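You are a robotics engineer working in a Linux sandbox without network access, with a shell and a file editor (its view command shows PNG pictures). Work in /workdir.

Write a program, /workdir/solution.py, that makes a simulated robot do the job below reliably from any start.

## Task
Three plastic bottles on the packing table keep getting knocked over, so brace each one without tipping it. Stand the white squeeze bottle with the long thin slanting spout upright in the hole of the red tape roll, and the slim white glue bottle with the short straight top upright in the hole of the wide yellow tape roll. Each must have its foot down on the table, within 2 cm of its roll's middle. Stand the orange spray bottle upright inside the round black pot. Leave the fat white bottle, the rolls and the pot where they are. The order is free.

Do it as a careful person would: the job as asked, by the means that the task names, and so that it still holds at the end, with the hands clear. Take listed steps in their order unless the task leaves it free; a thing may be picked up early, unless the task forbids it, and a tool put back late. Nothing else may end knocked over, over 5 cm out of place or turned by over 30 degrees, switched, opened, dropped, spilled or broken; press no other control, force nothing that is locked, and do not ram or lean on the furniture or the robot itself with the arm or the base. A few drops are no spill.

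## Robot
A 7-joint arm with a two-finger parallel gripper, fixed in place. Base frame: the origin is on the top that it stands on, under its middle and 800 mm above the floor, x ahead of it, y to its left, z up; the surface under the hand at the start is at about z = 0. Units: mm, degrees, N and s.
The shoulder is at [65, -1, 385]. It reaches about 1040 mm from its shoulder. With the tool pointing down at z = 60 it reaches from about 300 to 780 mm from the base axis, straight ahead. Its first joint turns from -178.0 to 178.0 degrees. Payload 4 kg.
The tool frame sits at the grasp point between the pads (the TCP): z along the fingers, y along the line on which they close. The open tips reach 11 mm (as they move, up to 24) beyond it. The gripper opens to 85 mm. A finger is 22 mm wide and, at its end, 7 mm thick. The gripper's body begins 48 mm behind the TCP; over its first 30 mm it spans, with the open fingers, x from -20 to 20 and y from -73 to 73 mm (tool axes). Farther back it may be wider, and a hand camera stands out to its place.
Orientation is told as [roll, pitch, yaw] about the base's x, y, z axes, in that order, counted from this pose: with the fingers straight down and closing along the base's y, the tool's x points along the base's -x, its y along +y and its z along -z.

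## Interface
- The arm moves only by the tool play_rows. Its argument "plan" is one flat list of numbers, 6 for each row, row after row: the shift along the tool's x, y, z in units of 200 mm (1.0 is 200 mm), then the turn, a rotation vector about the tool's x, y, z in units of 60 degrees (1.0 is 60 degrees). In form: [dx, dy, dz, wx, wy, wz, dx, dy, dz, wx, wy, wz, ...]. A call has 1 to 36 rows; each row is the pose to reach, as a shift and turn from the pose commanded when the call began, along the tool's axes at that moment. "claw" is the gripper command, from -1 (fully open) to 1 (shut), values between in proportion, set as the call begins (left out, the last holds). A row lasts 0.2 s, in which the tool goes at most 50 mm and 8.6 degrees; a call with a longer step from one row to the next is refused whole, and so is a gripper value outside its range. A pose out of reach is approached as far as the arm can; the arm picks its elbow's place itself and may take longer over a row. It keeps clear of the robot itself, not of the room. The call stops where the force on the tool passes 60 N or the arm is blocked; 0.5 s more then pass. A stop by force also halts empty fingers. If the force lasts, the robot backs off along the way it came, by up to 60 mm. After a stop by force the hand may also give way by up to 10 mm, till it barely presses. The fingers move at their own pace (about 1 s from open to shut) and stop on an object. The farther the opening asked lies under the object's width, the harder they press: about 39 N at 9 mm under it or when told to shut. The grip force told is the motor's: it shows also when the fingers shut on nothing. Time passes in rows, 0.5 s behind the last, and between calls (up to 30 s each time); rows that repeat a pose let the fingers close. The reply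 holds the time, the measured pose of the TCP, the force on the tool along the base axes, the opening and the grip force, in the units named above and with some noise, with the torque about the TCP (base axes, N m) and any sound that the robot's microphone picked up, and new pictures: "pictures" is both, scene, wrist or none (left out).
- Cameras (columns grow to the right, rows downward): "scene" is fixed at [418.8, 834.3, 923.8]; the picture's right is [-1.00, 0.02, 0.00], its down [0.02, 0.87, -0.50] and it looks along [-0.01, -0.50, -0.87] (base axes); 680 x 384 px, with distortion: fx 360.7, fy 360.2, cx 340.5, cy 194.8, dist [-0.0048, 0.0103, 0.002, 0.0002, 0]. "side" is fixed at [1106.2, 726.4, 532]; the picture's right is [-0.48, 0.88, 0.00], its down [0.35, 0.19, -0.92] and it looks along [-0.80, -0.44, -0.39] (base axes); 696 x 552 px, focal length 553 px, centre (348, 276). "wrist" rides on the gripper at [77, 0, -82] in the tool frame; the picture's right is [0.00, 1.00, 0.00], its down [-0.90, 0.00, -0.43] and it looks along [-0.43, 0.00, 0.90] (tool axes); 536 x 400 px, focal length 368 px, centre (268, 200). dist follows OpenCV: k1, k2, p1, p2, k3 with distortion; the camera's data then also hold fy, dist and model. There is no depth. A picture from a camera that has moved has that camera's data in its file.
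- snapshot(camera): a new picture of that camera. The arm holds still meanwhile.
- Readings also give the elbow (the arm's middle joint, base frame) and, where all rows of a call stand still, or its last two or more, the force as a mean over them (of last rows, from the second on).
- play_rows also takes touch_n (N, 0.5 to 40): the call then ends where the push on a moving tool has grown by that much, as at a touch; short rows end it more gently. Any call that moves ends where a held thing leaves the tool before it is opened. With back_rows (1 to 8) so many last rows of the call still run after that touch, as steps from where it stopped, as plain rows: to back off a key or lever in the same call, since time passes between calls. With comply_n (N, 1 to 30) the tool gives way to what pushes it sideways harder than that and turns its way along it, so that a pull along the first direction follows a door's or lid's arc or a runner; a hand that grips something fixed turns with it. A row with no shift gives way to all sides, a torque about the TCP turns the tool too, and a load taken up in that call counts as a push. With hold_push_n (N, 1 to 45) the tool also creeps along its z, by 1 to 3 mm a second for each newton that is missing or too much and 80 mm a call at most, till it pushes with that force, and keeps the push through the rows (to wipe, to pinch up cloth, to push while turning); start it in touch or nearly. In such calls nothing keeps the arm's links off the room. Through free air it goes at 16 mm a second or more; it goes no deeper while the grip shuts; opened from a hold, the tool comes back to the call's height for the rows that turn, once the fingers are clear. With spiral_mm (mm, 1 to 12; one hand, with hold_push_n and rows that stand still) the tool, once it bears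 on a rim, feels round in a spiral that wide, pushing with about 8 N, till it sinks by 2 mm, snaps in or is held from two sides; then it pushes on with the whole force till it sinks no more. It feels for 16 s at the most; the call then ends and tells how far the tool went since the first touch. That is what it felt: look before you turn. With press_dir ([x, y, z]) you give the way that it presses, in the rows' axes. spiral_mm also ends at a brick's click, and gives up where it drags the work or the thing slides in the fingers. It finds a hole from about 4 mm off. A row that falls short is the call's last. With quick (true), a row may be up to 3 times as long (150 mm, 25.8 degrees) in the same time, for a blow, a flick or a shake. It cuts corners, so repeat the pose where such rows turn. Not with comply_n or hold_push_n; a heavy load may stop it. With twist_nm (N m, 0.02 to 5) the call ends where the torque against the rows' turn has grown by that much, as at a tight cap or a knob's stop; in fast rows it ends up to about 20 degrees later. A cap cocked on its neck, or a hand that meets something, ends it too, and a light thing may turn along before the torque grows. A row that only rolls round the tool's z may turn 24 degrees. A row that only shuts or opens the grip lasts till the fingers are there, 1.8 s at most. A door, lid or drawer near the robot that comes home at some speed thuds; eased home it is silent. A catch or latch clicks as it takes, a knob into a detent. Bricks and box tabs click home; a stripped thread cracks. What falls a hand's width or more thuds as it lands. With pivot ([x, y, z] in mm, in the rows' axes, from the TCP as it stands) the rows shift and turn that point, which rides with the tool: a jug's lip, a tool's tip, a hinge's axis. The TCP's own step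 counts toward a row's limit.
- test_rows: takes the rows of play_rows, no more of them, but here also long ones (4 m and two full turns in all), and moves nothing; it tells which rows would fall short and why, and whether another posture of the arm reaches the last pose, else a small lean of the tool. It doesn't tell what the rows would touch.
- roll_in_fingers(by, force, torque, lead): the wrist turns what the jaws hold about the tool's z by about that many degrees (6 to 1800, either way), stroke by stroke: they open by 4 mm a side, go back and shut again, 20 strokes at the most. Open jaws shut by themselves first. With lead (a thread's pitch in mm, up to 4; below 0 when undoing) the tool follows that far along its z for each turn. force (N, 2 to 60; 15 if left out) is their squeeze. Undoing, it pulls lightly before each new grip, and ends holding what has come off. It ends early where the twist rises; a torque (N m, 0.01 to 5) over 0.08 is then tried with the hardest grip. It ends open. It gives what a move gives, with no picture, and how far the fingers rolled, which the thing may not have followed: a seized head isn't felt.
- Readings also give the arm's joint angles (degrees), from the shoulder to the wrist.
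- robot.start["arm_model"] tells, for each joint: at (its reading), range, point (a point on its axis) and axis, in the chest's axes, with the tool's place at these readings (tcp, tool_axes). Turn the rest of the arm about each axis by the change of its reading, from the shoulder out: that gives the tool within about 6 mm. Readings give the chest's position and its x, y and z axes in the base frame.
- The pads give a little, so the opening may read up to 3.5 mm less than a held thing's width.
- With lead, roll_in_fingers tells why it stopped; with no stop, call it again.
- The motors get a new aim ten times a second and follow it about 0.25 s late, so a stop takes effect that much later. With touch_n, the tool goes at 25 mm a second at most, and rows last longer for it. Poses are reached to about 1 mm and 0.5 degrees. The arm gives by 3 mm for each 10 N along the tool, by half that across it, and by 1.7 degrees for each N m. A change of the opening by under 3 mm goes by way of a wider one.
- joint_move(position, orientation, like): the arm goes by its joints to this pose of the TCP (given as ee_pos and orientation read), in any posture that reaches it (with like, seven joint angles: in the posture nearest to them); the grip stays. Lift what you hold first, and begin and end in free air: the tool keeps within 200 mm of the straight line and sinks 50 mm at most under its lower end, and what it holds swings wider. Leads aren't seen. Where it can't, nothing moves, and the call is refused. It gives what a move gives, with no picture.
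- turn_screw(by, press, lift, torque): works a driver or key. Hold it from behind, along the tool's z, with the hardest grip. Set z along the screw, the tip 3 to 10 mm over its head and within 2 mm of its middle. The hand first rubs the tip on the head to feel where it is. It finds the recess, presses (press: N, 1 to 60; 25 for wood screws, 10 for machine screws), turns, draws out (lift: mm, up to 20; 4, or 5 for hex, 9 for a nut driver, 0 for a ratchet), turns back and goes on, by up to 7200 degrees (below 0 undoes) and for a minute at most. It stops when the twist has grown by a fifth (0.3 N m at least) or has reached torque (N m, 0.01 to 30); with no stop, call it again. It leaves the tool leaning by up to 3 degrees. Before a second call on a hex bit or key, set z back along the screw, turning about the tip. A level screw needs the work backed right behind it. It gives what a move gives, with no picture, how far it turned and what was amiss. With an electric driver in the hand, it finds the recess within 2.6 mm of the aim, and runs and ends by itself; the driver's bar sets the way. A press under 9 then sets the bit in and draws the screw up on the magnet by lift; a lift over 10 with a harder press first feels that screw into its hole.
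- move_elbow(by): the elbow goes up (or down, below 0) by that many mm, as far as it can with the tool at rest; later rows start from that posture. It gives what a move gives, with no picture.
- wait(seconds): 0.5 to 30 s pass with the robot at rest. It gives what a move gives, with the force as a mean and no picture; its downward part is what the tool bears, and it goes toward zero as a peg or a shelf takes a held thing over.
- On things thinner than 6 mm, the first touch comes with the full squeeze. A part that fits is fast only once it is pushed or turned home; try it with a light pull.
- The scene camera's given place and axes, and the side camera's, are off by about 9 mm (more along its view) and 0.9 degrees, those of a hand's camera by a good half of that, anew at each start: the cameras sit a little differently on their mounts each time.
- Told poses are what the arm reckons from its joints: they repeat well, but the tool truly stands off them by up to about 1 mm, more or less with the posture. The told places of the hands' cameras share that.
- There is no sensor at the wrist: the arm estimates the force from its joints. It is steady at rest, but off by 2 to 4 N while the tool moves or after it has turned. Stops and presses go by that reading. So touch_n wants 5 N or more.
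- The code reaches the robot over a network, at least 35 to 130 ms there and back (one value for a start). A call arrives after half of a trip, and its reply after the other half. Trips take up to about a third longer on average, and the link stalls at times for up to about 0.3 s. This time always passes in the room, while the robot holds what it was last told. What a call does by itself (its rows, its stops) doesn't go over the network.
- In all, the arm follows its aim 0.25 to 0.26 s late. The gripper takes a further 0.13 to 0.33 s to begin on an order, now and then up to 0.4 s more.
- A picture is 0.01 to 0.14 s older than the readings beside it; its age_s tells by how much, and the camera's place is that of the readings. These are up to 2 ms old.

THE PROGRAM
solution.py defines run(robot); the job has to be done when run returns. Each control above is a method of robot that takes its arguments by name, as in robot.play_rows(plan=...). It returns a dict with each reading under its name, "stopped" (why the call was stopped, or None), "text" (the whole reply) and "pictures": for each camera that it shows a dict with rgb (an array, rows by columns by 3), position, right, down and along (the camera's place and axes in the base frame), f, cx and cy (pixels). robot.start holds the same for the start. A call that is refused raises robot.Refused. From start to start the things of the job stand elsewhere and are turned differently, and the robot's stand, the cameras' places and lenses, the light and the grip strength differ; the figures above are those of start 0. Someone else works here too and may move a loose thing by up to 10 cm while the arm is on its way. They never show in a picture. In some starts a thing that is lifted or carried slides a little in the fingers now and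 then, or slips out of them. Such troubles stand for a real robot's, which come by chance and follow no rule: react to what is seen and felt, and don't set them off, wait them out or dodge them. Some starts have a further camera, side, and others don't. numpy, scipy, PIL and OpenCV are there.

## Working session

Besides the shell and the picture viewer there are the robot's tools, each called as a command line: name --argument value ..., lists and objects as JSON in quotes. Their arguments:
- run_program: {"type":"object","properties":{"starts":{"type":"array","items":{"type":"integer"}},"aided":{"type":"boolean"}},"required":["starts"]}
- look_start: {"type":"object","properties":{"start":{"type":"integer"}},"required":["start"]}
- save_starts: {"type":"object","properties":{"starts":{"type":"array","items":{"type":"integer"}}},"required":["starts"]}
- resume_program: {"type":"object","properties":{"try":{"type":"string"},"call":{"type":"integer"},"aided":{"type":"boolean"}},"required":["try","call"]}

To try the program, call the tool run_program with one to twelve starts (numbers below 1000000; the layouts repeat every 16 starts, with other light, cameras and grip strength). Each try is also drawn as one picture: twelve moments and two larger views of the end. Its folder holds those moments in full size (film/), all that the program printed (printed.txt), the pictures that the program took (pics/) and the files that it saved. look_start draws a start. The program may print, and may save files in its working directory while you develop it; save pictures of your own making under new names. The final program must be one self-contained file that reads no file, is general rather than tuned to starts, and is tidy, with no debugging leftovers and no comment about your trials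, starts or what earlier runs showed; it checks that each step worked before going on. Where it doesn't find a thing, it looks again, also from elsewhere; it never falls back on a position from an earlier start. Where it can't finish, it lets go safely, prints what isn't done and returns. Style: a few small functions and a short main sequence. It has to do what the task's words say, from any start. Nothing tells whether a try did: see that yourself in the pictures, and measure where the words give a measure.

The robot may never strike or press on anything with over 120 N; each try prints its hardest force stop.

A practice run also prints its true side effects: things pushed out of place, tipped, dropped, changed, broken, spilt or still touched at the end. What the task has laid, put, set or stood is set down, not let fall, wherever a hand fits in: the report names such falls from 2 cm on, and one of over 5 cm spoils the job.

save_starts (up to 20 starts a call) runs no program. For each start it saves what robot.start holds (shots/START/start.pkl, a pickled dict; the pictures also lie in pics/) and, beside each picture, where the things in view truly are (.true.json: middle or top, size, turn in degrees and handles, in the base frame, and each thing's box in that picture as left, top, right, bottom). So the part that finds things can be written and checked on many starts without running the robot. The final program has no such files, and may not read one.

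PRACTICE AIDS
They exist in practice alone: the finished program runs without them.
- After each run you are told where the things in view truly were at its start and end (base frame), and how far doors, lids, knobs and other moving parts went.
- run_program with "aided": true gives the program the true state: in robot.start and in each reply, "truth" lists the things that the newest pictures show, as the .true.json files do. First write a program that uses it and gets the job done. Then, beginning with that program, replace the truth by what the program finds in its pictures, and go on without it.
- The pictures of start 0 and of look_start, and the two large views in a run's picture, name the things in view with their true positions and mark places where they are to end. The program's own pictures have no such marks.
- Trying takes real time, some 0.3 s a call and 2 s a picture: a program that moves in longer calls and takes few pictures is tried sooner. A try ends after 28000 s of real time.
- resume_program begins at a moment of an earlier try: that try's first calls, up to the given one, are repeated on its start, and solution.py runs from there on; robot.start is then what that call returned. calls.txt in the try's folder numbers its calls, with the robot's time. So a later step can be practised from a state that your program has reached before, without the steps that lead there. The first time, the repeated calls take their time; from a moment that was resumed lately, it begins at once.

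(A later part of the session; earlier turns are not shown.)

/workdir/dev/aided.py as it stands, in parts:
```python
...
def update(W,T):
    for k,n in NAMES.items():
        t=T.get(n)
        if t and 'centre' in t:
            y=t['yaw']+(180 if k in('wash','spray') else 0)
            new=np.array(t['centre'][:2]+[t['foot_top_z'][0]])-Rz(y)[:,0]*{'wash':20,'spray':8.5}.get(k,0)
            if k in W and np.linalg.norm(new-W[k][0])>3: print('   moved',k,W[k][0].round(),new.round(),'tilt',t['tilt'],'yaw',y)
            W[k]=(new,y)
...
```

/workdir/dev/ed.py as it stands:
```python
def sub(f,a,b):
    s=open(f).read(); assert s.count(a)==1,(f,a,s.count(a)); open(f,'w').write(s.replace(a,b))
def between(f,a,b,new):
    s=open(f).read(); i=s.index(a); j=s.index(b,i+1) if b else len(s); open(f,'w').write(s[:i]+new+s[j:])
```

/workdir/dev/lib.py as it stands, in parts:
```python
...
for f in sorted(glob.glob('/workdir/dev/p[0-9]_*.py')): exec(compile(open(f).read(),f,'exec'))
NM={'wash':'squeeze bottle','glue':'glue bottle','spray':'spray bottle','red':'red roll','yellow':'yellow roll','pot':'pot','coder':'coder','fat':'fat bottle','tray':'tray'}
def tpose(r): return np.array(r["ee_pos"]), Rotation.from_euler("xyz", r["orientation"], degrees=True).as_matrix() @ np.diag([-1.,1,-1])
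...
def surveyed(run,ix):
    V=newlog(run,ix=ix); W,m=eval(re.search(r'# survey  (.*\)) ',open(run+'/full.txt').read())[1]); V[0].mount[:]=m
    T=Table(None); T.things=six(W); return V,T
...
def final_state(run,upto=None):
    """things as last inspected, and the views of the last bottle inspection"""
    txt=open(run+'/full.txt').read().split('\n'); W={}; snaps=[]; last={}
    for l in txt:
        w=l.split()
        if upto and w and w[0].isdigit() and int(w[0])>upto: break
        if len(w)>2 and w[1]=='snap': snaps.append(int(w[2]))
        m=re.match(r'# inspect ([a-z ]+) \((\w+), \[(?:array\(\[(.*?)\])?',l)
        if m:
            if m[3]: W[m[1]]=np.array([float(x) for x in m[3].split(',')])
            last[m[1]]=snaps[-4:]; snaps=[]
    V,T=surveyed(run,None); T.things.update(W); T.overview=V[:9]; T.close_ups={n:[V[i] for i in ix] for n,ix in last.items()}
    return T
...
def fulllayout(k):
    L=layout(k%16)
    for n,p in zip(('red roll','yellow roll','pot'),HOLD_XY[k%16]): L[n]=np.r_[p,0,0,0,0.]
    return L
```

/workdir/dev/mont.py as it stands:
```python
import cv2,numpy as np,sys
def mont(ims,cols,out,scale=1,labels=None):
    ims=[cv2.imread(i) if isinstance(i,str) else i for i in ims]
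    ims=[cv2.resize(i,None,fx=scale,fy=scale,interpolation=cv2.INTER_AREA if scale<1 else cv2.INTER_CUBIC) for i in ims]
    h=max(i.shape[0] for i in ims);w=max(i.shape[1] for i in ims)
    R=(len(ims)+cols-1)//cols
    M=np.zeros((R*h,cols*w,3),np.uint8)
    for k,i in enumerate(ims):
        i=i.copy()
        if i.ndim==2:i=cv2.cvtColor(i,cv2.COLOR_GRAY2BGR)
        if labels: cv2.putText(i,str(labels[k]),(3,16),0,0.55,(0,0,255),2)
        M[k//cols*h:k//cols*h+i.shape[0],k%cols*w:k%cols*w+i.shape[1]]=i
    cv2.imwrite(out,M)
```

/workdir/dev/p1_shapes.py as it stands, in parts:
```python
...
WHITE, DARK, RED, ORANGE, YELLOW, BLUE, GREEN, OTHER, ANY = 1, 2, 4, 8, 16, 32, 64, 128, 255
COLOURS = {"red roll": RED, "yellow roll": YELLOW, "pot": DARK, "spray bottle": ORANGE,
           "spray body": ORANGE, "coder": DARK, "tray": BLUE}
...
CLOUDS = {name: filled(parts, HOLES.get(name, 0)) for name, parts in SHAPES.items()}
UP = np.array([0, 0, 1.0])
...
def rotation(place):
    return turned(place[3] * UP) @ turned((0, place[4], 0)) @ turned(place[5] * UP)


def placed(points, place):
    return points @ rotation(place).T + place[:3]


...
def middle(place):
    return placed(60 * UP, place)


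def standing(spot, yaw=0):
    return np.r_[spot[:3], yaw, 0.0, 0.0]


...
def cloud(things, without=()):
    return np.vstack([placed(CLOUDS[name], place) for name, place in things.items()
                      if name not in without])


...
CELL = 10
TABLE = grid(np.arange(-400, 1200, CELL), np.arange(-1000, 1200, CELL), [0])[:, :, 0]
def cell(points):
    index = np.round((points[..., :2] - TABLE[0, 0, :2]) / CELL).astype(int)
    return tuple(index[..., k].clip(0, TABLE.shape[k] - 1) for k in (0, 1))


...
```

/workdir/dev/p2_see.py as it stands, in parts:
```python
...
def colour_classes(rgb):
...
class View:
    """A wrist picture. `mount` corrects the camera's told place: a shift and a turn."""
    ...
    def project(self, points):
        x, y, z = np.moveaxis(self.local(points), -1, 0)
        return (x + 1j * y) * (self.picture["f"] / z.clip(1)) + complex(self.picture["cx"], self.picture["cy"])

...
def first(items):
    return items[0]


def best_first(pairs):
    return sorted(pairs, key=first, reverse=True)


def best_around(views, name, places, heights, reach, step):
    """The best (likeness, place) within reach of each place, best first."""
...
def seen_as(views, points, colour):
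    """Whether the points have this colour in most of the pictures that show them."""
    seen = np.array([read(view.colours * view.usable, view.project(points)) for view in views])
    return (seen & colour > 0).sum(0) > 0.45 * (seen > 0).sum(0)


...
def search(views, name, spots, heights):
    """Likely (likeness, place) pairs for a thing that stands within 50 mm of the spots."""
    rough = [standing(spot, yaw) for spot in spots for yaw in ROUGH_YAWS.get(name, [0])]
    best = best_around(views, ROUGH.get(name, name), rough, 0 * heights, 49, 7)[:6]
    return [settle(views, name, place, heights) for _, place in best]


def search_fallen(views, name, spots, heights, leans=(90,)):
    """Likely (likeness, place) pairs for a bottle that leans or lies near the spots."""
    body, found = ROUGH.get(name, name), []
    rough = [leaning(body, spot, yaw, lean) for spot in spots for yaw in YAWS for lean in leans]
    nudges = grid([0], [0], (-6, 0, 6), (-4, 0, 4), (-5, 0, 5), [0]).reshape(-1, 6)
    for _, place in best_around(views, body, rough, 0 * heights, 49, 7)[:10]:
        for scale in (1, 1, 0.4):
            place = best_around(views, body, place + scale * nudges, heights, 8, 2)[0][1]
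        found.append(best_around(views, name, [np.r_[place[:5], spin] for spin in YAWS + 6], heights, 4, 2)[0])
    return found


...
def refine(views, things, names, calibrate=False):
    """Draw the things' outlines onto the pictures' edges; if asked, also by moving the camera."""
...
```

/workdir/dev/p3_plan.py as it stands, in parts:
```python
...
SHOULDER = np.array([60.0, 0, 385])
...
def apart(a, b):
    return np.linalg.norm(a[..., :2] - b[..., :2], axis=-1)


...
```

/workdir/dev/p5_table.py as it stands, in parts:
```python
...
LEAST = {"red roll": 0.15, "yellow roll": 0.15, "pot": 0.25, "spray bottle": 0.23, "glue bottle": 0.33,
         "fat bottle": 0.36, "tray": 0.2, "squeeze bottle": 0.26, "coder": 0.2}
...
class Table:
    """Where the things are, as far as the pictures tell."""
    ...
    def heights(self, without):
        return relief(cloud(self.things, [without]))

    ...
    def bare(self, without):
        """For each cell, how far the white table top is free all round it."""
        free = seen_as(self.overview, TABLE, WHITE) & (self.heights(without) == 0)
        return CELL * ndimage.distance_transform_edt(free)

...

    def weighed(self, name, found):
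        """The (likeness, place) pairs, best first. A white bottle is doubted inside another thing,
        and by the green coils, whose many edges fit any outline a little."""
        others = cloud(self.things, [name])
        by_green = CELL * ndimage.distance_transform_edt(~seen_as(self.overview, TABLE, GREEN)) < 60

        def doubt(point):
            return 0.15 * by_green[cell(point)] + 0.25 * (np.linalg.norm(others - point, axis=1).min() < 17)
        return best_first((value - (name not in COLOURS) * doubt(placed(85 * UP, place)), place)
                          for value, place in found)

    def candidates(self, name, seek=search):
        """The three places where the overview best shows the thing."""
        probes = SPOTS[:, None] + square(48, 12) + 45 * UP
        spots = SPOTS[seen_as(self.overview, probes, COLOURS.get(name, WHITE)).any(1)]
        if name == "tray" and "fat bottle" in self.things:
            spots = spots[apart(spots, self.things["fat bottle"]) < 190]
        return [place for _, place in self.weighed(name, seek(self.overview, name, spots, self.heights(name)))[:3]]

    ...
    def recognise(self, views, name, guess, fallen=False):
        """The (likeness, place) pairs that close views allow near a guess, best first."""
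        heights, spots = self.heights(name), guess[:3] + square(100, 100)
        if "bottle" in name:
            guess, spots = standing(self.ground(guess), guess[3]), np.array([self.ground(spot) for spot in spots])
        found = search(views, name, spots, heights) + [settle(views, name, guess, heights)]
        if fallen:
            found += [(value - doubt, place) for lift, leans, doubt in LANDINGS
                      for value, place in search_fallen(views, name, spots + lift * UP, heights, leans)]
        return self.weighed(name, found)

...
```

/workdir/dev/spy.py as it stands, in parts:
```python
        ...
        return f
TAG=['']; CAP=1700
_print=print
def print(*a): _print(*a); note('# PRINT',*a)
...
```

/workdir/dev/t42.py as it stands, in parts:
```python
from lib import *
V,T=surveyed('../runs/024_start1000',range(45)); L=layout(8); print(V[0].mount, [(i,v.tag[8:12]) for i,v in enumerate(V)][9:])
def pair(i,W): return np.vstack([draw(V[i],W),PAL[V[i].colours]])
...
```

View /tmp/a.png

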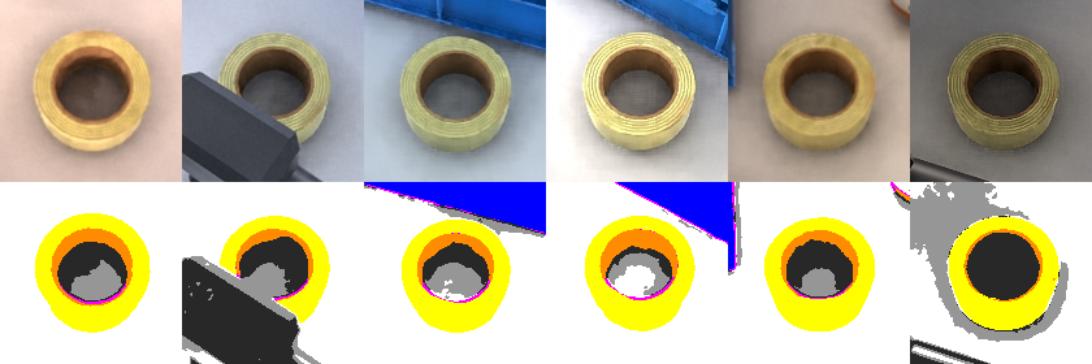

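```bash
cd /workdir/dev; export OMP_NUM_THREADS=1 OPENBLAS_NUM_THREADS=1; cat > t47.py <<'E'
import lib
from lib import *
D={}
for f in glob.glob('old/sv_base_?.pkl'): D.update(pickle.load(open(f,'rb')))
mode=sys.argv[1]
if mode=='full':
    def bal(rgb):
        pale = rgb[colour_classes(rgb) & WHITE > 0]
        return rgb*(200/np.median(pale,0)) if len(pale)>1000 else rgb
    lib.balanced=bal
def ev(k,gain=1):
    W,m=D[k]['W']; P=pickle.load(open('sv/%d.pkl'%k,'rb'))
    for p,_ in P: p['rgb']=(p['rgb']*np.array(gain)).clip(0,255).astype(np.uint8)
    V=[View(p,t,85,m) for p,t in P]; L=fulllayout(k); T=Table(None); T.overview=V[:9]; T.things=dict(W); R={}
    for n in LEAST:
        off=lambda v:abs(v.project(middle(L[n]))-(268+172j)); i=min(range(9,26),key=lambda i:off(V[i])+off(V[i+1])); h=T.heights(n)
        if off(V[i])+off(V[i+1])>150: continue
        v,p=best_around(V[i:i+2],n,[W[n]],h,9,3)[0]; T.things[n]=p; refine(V[i:i+2],T.things,[n])
        R[n]=(round(100*v),round(100*best_around(V[:9],n,[W[n]],h,6,3)[0][0]),round(float(apart(p,L[n])),1))
    R['bare']=(int((T.bare('x')>50).sum()),0,0)
    return R
O={k:ev(k) for k in D}
for n in LEAST:
    s=lambda j:sorted((R[n][j],k) for k,R in O.items() if n in R)
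    print(mode,n[:6],'close',s(0)[36][0],s(0)[:2],'over',s(1)[36][0],s(1)[:2],'err',s(2)[36][0],s(2)[-1])
for k,g in (8012,1),(8012,.75),(202,(.68,.72,.78)),(16,1.15),(110,(1.15,1.1,1.03)): print(mode,k,g,[r[0] for r in ev(k,g).values()])
E
time (python t47.py cast > a.txt & python t47.py full > b.txt; wait); cat a.txt b.txt
```

```text
cast red ro close 62 [(52, 17), (57, 38)] over 74 [(66, 214), (67, 49)] err 1.2 (3.5, 1000)
cast yellow close 58 [(51, 28), (52, 74)] over 67 [(54, 206), (56, 46)] err 1.2 (3.4, 1000)
cast pot close 65 [(44, 6014), (52, 100)] over 70 [(43, 16), (49, 6014)] err 1.3 (3.1, 3010)
cast spray  close 51 [(33, 16), (38, 224)] over 50 [(33, 16), (42, 200)] err 1.3 (3.3, 1000)
cast glue b close 66 [(54, 49), (58, 74)] over 71 [(50, 83), (51, 74)] err 1.4 (3.5, 83)
cast fat bo close 57 [(54, 23), (54, 74)] over 59 [(50, 226), (51, 102)] err 1.4 (3.3, 1000)
cast tray close 67 [(60, 212), (60, 216)] over 62 [(53, 51), (54, 5008)] err 2.3 (6.9, 5008)
cast squeez close 49 [(43, 18), (43, 225)] over 44 [(37, 34), (37, 50)] err 1.4 (2.7, 221)
cast coder close 36 [(30, 200), (32, 25)] over 49 [(35, 200), (37, 206)] err 4.8 (8.1, 62)
cast 8012 1 [66, 59, 68, 54, 68, 56, 61, 47, 40, 5291]
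cast 8012 0.75 [65, 50, 65, 53, 66, 54, 58, 44, 46, 4864]
cast 202 (0.68, 0.72, 0.78) [60, 52, 66, 47, 60, 55, 62, 46, 45, 5465]
cast 16 1.15 [66, 53, 45, 20, 5931]
cast 110 (1.15, 1.1, 1.03) [64, 60, 51, 50, 70, 63, 68, 52, 35, 5745]
full red ro close 62 [(52, 17), (56, 38)] over 74 [(66, 214), (67, 49)] err 1.2 (3.5, 1000)
full yellow close 58 [(52, 28), (53, 74)] over 67 [(54, 206), (56, 46)] err 1.2 (3.4, 1000)
full pot close 62 [(49, 100), (52, 200)] over 69 [(51, 71), (55, 51)] err 1.2 (3.1, 3010)
full spray  close 51 [(33, 16), (38, 224)] over 50 [(33, 16), (42, 6014)] err 1.3 (3.3, 1000)
full glue b close 66 [(54, 49), (58, 74)] over 71 [(50, 83), (51, 74)] err 1.4 (3.5, 83)
full fat bo close 57 [(54, 23), (54, 205)] over 59 [(50, 226), (52, 102)] err 1.4 (3.3, 1000)
full tray close 67 [(60, 212), (60, 216)] over 62 [(53, 51), (54, 5008)] err 2.3 (6.9, 5008)
full squeez close 49 [(43, 18), (43, 225)] over 44 [(37, 34), (37, 50)] err 1.4 (2.6, 221)
full coder close 35 [(31, 71), (31, 200)] over 46 [(34, 71), (38, 206)] err 4.7 (8.1, 216)
full 8012 1 [66, 59, 57, 54, 68, 56, 61, 49, 36, 5495]
full 8012 0.75 [65, 56, 57, 53, 66, 56, 59, 48, 35, 5492]
full 202 (0.68, 0.72, 0.78) [60, 55, 60, 47, 60, 56, 62, 48, 40, 5797]
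full 16 1.15 [66, 53, 56, 20, 5885]
full 110 (1.15, 1.1, 1.03) [64, 60, 61, 50, 70, 63, 68, 52, 35, 7007]
real	2m16.592s
user	4m24.171s
sys	0m3.404s
```

```bash
cd /workdir/dev; export OMP_NUM_THREADS=1 OPENBLAS_NUM_THREADS=1; cat > t48.py <<'E'
import lib
from lib import *
D={}
for f in glob.glob('old/sv_base_?.pkl'): D.update(pickle.load(open(f,'rb')))
def full(rgb):
    pale = rgb[colour_classes(rgb) & WHITE > 0]
    return rgb*(200/np.median(pale,0)) if len(pale)>1000 else rgb
ims=[]
for mode in (lambda x:x),lib.balanced,full:
    lib.balanced=mode; S=np.zeros((300,300))
    for k in D:
        W,m=D[k]['W']; T=Table(None); T.overview=[View(p,t,85,m) for p,t in pickle.load(open('sv/%d.pkl'%k,'rb'))[:9]]; T.things=W; tr=fulllayout(k)['tray']
        r=apart(TABLE,SHOULDER); P=(TABLE[(T.bare('x')>50)&(r<900)]-tr[:3])@rotation(tr); I=(P[:,:2]/10+150).round().astype(int).clip(0,299); A=np.zeros_like(S); A[I[:,0],I[:,1]]=1; S+=A
    ims.append(np.where(S>0,100+S*2,0))
cv2.imwrite('/tmp/a.png',np.hstack(ims))
E
time python t48.py
```

```text
[ WARN:0@70.304] global loadsave.cpp:1063 imwrite_ Unsupported depth image for selected encoder is fallbacked to CV_8U.

real	1m10.516s
user	1m7.744s
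sys	0m3.589s
```

View /tmp/a.png

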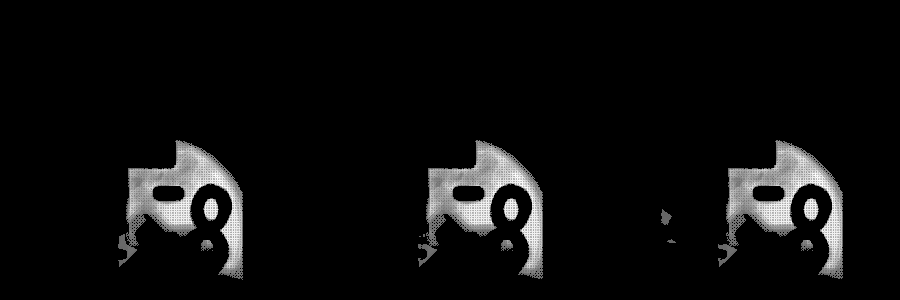

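```bash
cd /workdir/dev; export OMP_NUM_THREADS=1 OPENBLAS_NUM_THREADS=1; python - <<'E'
from ed import *
between('p5_table.py','    def weighed','    def candidates','''    def weighed(self, views, name, found):
        """The (likeness, place) pairs, best first. A white bottle is doubted inside another thing,
        and on or by the green coils, whose many edges fit any outline a little."""
        others = cloud(self.things, [name])
        by_green = CELL * ndimage.distance_transform_edt(~seen_as(views + self.overview, TABLE, GREEN)) < 60

        def doubt(place):
            point, green = placed(85 * UP, place), seen_as(views, placed(CLOUDS[name][::9], place), GREEN).mean()
            return green / 2 + 0.15 * by_green[cell(point)] + 0.25 * (np.linalg.norm(others - point, axis=1).min() < 17)
        return best_first((value - (name not in COLOURS) * doubt(place), place) for value, place in found)

''')
sub('p5_table.py','''        return [place for _, place in self.weighed(name, seek(self.overview, name, spots, self.heights(name)))[:3]]''',
'''        found = seek(self.overview, name, spots, self.heights(name))
        return [place for _, place in self.weighed(self.overview, name, found)[:3]]''')
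sub('p5_table.py','return self.weighed(name, found)','return self.weighed(views, name, found)')
sub('p2_see.py','49, 7)[:6]','49, 7)[:10]')
E
cat > t49.py <<'E'
from lib import *
run='../runs/024_start1000'; V,T=surveyed(run,None); T.overview=V[:9]; n='squeeze bottle'; snaps=[]
for l in open(run+'/full.txt'):
    w=l.split()
    if len(w)>2 and w[1]=='snap': snaps.append(int(w[2]))
    if l.startswith('# inspect'): snaps=[]
    if l.startswith('# weighed sq') and snaps:
        old=eval(l[l.index('['):l.rindex(']')+1])[0]; ix=snaps[-4:] if len(snaps)%4==0 else snaps[-2:]; print(ix,old[0],old[1][:2],[(round(100*v),p[:2].round().tolist()) for v,p in T.recognise([V[i] for i in ix],n,np.array(old[1],float))[:2]])
T.things.pop(n); print(T.candidates(n))
E
python t49.py | cut -c1-150
```

```text
[23, 24] 17 [787, -253] [(16, [908.0, -292.0]), (15, [732.0, -254.0])]
[23, 24, 25, 26] 19 [787, -250] [(19, [729.0, -269.0]), (18, [887.0, -185.0])]
[27, 28] 16 [290, 407] [(17, [280.0, 430.0]), (16, [290.0, 407.0])]
[27, 28, 29, 30] 18 [309, 447] [(18, [455.0, 386.0]), (18, [309.0, 444.0])]
[31, 32] 25 [263, -380] [(5, [221.0, -338.0]), (5, [223.0, -338.0])]
[31, 32, 33, 34] 28 [260, -380] [(8, [221.0, -338.0]), (7, [208.0, -508.0])]
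[35, 36] 35 [142, -474] [(2, [193.0, -532.0]), (0, [191.0, -535.0])]
[35, 36, 37, 38] 41 [142, -474] [(6, [157.0, -381.0]), (5, [192.0, -532.0])]
[43, 44] 35 [129, -495] [(5, [187.0, -541.0]), (4, [187.0, -540.0])]
[43, 44, 45, 46] 29 [129, -495] [(1, [87.0, -467.0]), (-2, [93.0, -453.0])]
[50, 51] 33 [131, -491] [(2, [182.0, -549.0]), (-1, [295.0, -456.0])]
[50, 51, 52, 53] 34 [184, -437] [(3, [342.0, -473.0]), (2, [157.0, -380.0])]
[57, 58] 32 [147, -485] [(5, [198.0, -527.0]), (-3, [105.0, -436.0])]
[57, 58, 59, 60] 34 [110, -552] [(6, [193.0, -537.0]), (-7, [62.0, -529.0])]
[64, 65] 25 [146, -489] [(3, [303.0, -455.0]), (2, [185.0, -553.0])]
[64, 65, 66, 67] 31 [141, -488] [(5, [305.0, -454.0]), (5, [187.0, -548.0])]
[71, 72] 28 [197, -428] [(6, [132.0, -286.0]), (2, [274.0, -457.0])]
[71, 72, 73, 74] 33 [171, -452] [(8, [304.0, -463.0]), (4, [185.0, -558.0])]
[78, 79] 37 [132, -492] [(4, [190.0, -541.0]), (4, [190.0, -543.0])]
[array([511., 635.,   0., 180.,   0.,   0.]), array([ 926., -242.,    0.,   84.,    0.,    0.]), array([294., 435.,   0., 228.,   0.,   0.])]
```

```bash
cd /workdir/dev; export OMP_NUM_THREADS=1 OPENBLAS_NUM_THREADS=1; cat > t50.py <<'E'
from lib import *
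for run in sys.argv[1:]:
    run='../runs/'+run; V,T=surveyed(run,None); T.overview=V[:9]; snaps=[]; c=0
    for l in open(run+'/full.txt'):
        w=l.split()
        if len(w)>2 and w[1]=='snap': snaps.append(int(w[2]))
        if l.startswith('# inspect'): snaps=[]
        if l.startswith('# weighed') and len(snaps)==4 and c<2:
            old=eval(l[l.index('['):l.rindex(']')+1])[0]; n=w[2]+' bottle'
            if old[1][4]: c+=1; v,p=T.recognise([V[i] for i in snaps],n,standing(middle(np.array(old[1],float))),True)[0]; print(run[8:],w[2],old,round(100*v),p.round())
E
(python t50.py 020_start48 020_start64 021_start82 > a.txt & python t50.py 020_start60 020_start67 018_start77 > b.txt; wait); cat a.txt b.txt
```

```text
020_start48 squeeze (53, [487, 669, 38, -10, 95, 198]) 54 [487. 671.  32. 350.  92. 198.]
020_start48 squeeze (54, [522, 669, 38, 342, 92, 198]) 57 [524. 669.  34. 342.  88. 198.]
020_start64 spray (51, [630, 155, 26, 208, 92, 90]) 52 [630. 153.  30. 208.  95.  90.]
020_start64 spray (52, [595, 132, 30, 268, 93, 90]) 50 [596. 131.  30. 268.  95.  90.]
021_start82 squeeze (46, [559, 273, 39, 276, 62, 198]) 46 [559. 275.  39. 276.  62. 198.]
021_start82 squeeze (52, [697, 197, 22, 298, 85, 66]) 51 [701. 195.  16. 298.  85.  66.]
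020_start60 squeeze (42, [521, 623, 36, 338, 93, 210]) 42 [522. 623.  38. 338.  93. 222.]
020_start60 squeeze (47, [546, 599, 32, 346, 90, 294]) 50 [548. 599.  32. 346.  87. 330.]
020_start67 spray (48, [450, 435, 30, 208, 95, 270]) 48 [450. 433.  32. 208.  95. 270.]
018_start77 spray (48, [667, 184, 16, 134, 77, 90]) 52 [667. 183.  20. 134.  78.  90.]
```

save_starts --starts '[300,301,302,303,304,305,306,307,308,309,310,311,312,313,314,315,316,317,318,319]'

```text
shots/300: start.pkl, pics/000_scene.true.json, pics/000_wrist.true.json, pics/000_side.true.json
shots/301: start.pkl, pics/000_scene.true.json, pics/000_wrist.true.json, pics/000_side.true.json
shots/302: start.pkl, pics/000_scene.true.json, pics/000_wrist.true.json, pics/000_side.true.json
shots/303: start.pkl, pics/000_scene.true.json, pics/000_wrist.true.json, pics/000_side.true.json
shots/304: start.pkl, pics/000_scene.true.json, pics/000_wrist.true.json, pics/000_side.true.json
shots/305: start.pkl, pics/000_scene.true.json, pics/000_wrist.true.json, pics/000_side.true.json
shots/306: start.pkl, pics/000_scene.true.json, pics/000_wrist.true.json, pics/000_side.true.json
shots/307: start.pkl, pics/000_scene.true.json, pics/000_wrist.true.json, pics/000_side.true.json
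shots/308: start.pkl, pics/000_scene.true.json, pics/000_wrist.true.json, pics/000_side.true.json
shots/309: start.pkl, pics/000_scene.true.json, pics/000_wrist.true.json, pics/000_side.true.json
shots/310: start.pkl, pics/000_scene.true.json, pics/000_wrist.true.json, pics/000_side.true.json
shots/311: start.pkl, pics/000_scene.true.json, pics/000_wrist.true.json, pics/000_side.true.json
shots/312: start.pkl, pics/000_scene.true.json, pics/000_wrist.true.json, pics/000_side.true.json
shots/313: start.pkl, pics/000_scene.true.json, pics/000_wrist.true.json, pics/000_side.true.json
shots/314: start.pkl, pics/000_scene.true.json, pics/000_wrist.true.json, pics/000_side.true.json
shots/315: start.pkl, pics/000_scene.true.json, pics/000_wrist.true.json, pics/000_side.true.json
shots/316: start.pkl, pics/000_scene.true.json, pics/000_wrist.true.json, pics/000_side.true.json
shots/317: start.pkl, pics/000_scene.true.json, pics/000_wrist.true.json, pics/000_side.true.json
shots/318: start.pkl, pics/000_scene.true.json, pics/000_wrist.true.json, pics/000_side.true.json
shots/319: start.pkl, pics/000_scene.true.json, pics/000_wrist.true.json, pics/000_side.true.json
```

save_starts --starts '[320,321,322,323,324,325,326,327,328,329,330,331,332,333,334,335,336,337,338,339]'

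```text
shots/320: start.pkl, pics/000_scene.true.json, pics/000_wrist.true.json, pics/000_side.true.json
shots/321: start.pkl, pics/000_scene.true.json, pics/000_wrist.true.json, pics/000_side.true.json
shots/322: start.pkl, pics/000_scene.true.json, pics/000_wrist.true.json, pics/000_side.true.json
shots/323: start.pkl, pics/000_scene.true.json, pics/000_wrist.true.json, pics/000_side.true.json
shots/324: start.pkl, pics/000_scene.true.json, pics/000_wrist.true.json, pics/000_side.true.json
shots/325: start.pkl, pics/000_scene.true.json, pics/000_wrist.true.json, pics/000_side.true.json
shots/326: start.pkl, pics/000_scene.true.json, pics/000_wrist.true.json, pics/000_side.true.json
shots/327: start.pkl, pics/000_scene.true.json, pics/000_wrist.true.json, pics/000_side.true.json
shots/328: start.pkl, pics/000_scene.true.json, pics/000_wrist.true.json, pics/000_side.true.json
shots/329: start.pkl, pics/000_scene.true.json, pics/000_wrist.true.json, pics/000_side.true.json
shots/330: start.pkl, pics/000_scene.true.json, pics/000_wrist.true.json, pics/000_side.true.json
shots/331: start.pkl, pics/000_scene.true.json, pics/000_wrist.true.json, pics/000_side.true.json
shots/332: start.pkl, pics/000_scene.true.json, pics/000_wrist.true.json, pics/000_side.true.json
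shots/333: start.pkl, pics/000_scene.true.json, pics/000_wrist.true.json, pics/000_side.true.json
shots/334: start.pkl, pics/000_scene.true.json, pics/000_wrist.true.json, pics/000_side.true.json
shots/335: start.pkl, pics/000_scene.true.json, pics/000_wrist.true.json, pics/000_side.true.json
shots/336: start.pkl, pics/000_scene.true.json, pics/000_wrist.true.json, pics/000_side.true.json
shots/337: start.pkl, pics/000_scene.true.json, pics/000_wrist.true.json, pics/000_side.true.json
shots/338: start.pkl, pics/000_scene.true.json, pics/000_wrist.true.json, pics/000_side.true.json
shots/339: start.pkl, pics/000_scene.true.json, pics/000_wrist.true.json, pics/000_side.true.json
```

save_starts --starts '[340,341,342,343,344,345,346,347,348,349,350,351,352,353,354,355,356,357,358,359]'

```text
shots/340: start.pkl, pics/000_scene.true.json, pics/000_wrist.true.json, pics/000_side.true.json
shots/341: start.pkl, pics/000_scene.true.json, pics/000_wrist.true.json, pics/000_side.true.json
shots/342: start.pkl, pics/000_scene.true.json, pics/000_wrist.true.json, pics/000_side.true.json
shots/343: start.pkl, pics/000_scene.true.json, pics/000_wrist.true.json, pics/000_side.true.json
shots/344: start.pkl, pics/000_scene.true.json, pics/000_wrist.true.json, pics/000_side.true.json
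shots/345: start.pkl, pics/000_scene.true.json, pics/000_wrist.true.json, pics/000_side.true.json
shots/346: start.pkl, pics/000_scene.true.json, pics/000_wrist.true.json, pics/000_side.true.json
shots/347: start.pkl, pics/000_scene.true.json, pics/000_wrist.true.json, pics/000_side.true.json
shots/348: start.pkl, pics/000_scene.true.json, pics/000_wrist.true.json, pics/000_side.true.json
shots/349: start.pkl, pics/000_scene.true.json, pics/000_wrist.true.json, pics/000_side.true.json
shots/350: start.pkl, pics/000_scene.true.json, pics/000_wrist.true.json, pics/000_side.true.json
shots/351: start.pkl, pics/000_scene.true.json, pics/000_wrist.true.json, pics/000_side.true.json
shots/352: start.pkl, pics/000_scene.true.json, pics/000_wrist.true.json, pics/000_side.true.json
shots/353: start.pkl, pics/000_scene.true.json, pics/000_wrist.true.json, pics/000_side.true.json
shots/354: start.pkl, pics/000_scene.true.json, pics/000_wrist.true.json, pics/000_side.true.json
shots/355: start.pkl, pics/000_scene.true.json, pics/000_wrist.true.json, pics/000_side.true.json
shots/356: start.pkl, pics/000_scene.true.json, pics/000_wrist.true.json, pics/000_side.true.json
shots/357: start.pkl, pics/000_scene.true.json, pics/000_wrist.true.json, pics/000_side.true.json
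shots/358: start.pkl, pics/000_scene.true.json, pics/000_wrist.true.json, pics/000_side.true.json
shots/359: start.pkl, pics/000_scene.true.json, pics/000_wrist.true.json, pics/000_side.true.json
```

save_starts --starts '[360,361,362,363,364,365,366,367,368,369,370,371,372,373,374,375,376,377,378,379]'

```text
shots/360: start.pkl, pics/000_scene.true.json, pics/000_wrist.true.json, pics/000_side.true.json
shots/361: start.pkl, pics/000_scene.true.json, pics/000_wrist.true.json, pics/000_side.true.json
shots/362: start.pkl, pics/000_scene.true.json, pics/000_wrist.true.json, pics/000_side.true.json
shots/363: start.pkl, pics/000_scene.true.json, pics/000_wrist.true.json, pics/000_side.true.json
shots/364: start.pkl, pics/000_scene.true.json, pics/000_wrist.true.json, pics/000_side.true.json
shots/365: start.pkl, pics/000_scene.true.json, pics/000_wrist.true.json, pics/000_side.true.json
shots/366: start.pkl, pics/000_scene.true.json, pics/000_wrist.true.json, pics/000_side.true.json
shots/367: start.pkl, pics/000_scene.true.json, pics/000_wrist.true.json, pics/000_side.true.json
shots/368: start.pkl, pics/000_scene.true.json, pics/000_wrist.true.json, pics/000_side.true.json
shots/369: start.pkl, pics/000_scene.true.json, pics/000_wrist.true.json, pics/000_side.true.json
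shots/370: start.pkl, pics/000_scene.true.json, pics/000_wrist.true.json, pics/000_side.true.json
shots/371: start.pkl, pics/000_scene.true.json, pics/000_wrist.true.json, pics/000_side.true.json
shots/372: start.pkl, pics/000_scene.true.json, pics/000_wrist.true.json, pics/000_side.true.json
shots/373: start.pkl, pics/000_scene.true.json, pics/000_wrist.true.json, pics/000_side.true.json
shots/374: start.pkl, pics/000_scene.true.json, pics/000_wrist.true.json, pics/000_side.true.json
shots/375: start.pkl, pics/000_scene.true.json, pics/000_wrist.true.json, pics/000_side.true.json
shots/376: start.pkl, pics/000_scene.true.json, pics/000_wrist.true.json, pics/000_side.true.json
shots/377: start.pkl, pics/000_scene.true.json, pics/000_wrist.true.json, pics/000_side.true.json
shots/378: start.pkl, pics/000_scene.true.json, pics/000_wrist.true.json, pics/000_side.true.json
shots/379: start.pkl, pics/000_scene.true.json, pics/000_wrist.true.json, pics/000_side.true.json
```

save_starts --starts '[380,381,382,383,384,385,386,387,388,389,390,391,392,393,394,395,396,397,398,399]'

```text
shots/380: start.pkl, pics/000_scene.true.json, pics/000_wrist.true.json, pics/000_side.true.json
shots/381: start.pkl, pics/000_scene.true.json, pics/000_wrist.true.json, pics/000_side.true.json
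shots/382: start.pkl, pics/000_scene.true.json, pics/000_wrist.true.json, pics/000_side.true.json
shots/383: start.pkl, pics/000_scene.true.json, pics/000_wrist.true.json, pics/000_side.true.json
shots/384: start.pkl, pics/000_scene.true.json, pics/000_wrist.true.json, pics/000_side.true.json
shots/385: start.pkl, pics/000_scene.true.json, pics/000_wrist.true.json, pics/000_side.true.json
shots/386: start.pkl, pics/000_scene.true.json, pics/000_wrist.true.json, pics/000_side.true.json
shots/387: start.pkl, pics/000_scene.true.json, pics/000_wrist.true.json, pics/000_side.true.json
shots/388: start.pkl, pics/000_scene.true.json, pics/000_wrist.true.json, pics/000_side.true.json
shots/389: start.pkl, pics/000_scene.true.json, pics/000_wrist.true.json, pics/000_side.true.json
shots/390: start.pkl, pics/000_scene.true.json, pics/000_wrist.true.json, pics/000_side.true.json
shots/391: start.pkl, pics/000_scene.true.json, pics/000_wrist.true.json, pics/000_side.true.json
shots/392: start.pkl, pics/000_scene.true.json, pics/000_wrist.true.json, pics/000_side.true.json
shots/393: start.pkl, pics/000_scene.true.json, pics/000_wrist.true.json, pics/000_side.true.json
shots/394: start.pkl, pics/000_scene.true.json, pics/000_wrist.true.json, pics/000_side.true.json
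shots/395: start.pkl, pics/000_scene.true.json, pics/000_wrist.true.json, pics/000_side.true.json
shots/396: start.pkl, pics/000_scene.true.json, pics/000_wrist.true.json, pics/000_side.true.json
shots/397: start.pkl, pics/000_scene.true.json, pics/000_wrist.true.json, pics/000_side.true.json
shots/398: start.pkl, pics/000_scene.true.json, pics/000_wrist.true.json, pics/000_side.true.json
shots/399: start.pkl, pics/000_scene.true.json, pics/000_wrist.true.json, pics/000_side.true.json
```

```bash
cd /workdir/dev; export OMP_NUM_THREADS=1 OPENBLAS_NUM_THREADS=1; cat > t51.py <<'E'
from lib import *
S={}
for k in range(300,400):
    rgb=cv2.imread('../shots/%d/pics/000_wrist.png'%k)[...,::-1].astype(np.float32); sm=cv2.GaussianBlur(rgb,(0,0),.8); w=colour_classes(sm)==WHITE; t=np.median(sm[w],0); g=rgb.mean(2)
    G=lambda s:np.percentile(ndimage.gaussian_gradient_magnitude(g,s),99.5)
    S[k]=dict(warm=100*(t[0]-t[2])/t.mean(),green=100*t[1]/t.mean(),bright=t.mean(),clip=100*(rgb.min(2)>250).mean(),noise=10*np.median(abs(rgb-sm)[w]),sharp=10*G(.7)/G(3))
for q in S[300]:
    o=sorted(S,key=lambda k:S[k][q]); print(q,[(k,round(S[k][q])) for k in o[:3]+o[50:51]+o[-4:]])
E
python t51.py; cat p[1-9]_*.py spy.py > ../solution.py; timeout 400 python mock.py 5 | tail -3
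```

```text
warm [(325, -15), (320, -10), (348, -9), (374, 2), (350, 15), (390, 17), (323, 17), (322, 19)]
green [(322, 98), (368, 98), (335, 98), (339, 99), (300, 101), (393, 102), (381, 102), (319, 102)]
bright [(327, 141), (391, 143), (306, 144), (333, 187), (370, 224), (300, 224), (398, 228), (302, 239)]
clip [(305, 0), (306, 0), (307, 0), (374, 0), (304, 3), (370, 4), (302, 7), (392, 7)]
noise [(315, 3), (317, 3), (373, 3), (344, 6), (332, 11), (388, 11), (380, 11), (338, 11)]
sharp [(398, 20), (311, 20), (365, 20), (391, 27), (324, 38), (303, 41), (328, 44), (358, 44)]
mock end 441 [(0, 0), (0, 0), (0, 0)]
```

```bash
cd /workdir/dev; sed -i 's/CAP=1700/CAP=3000/' spy.py; cat p[1-9]_*.py spy.py > ../solution.py
```

```text
(no output)
```

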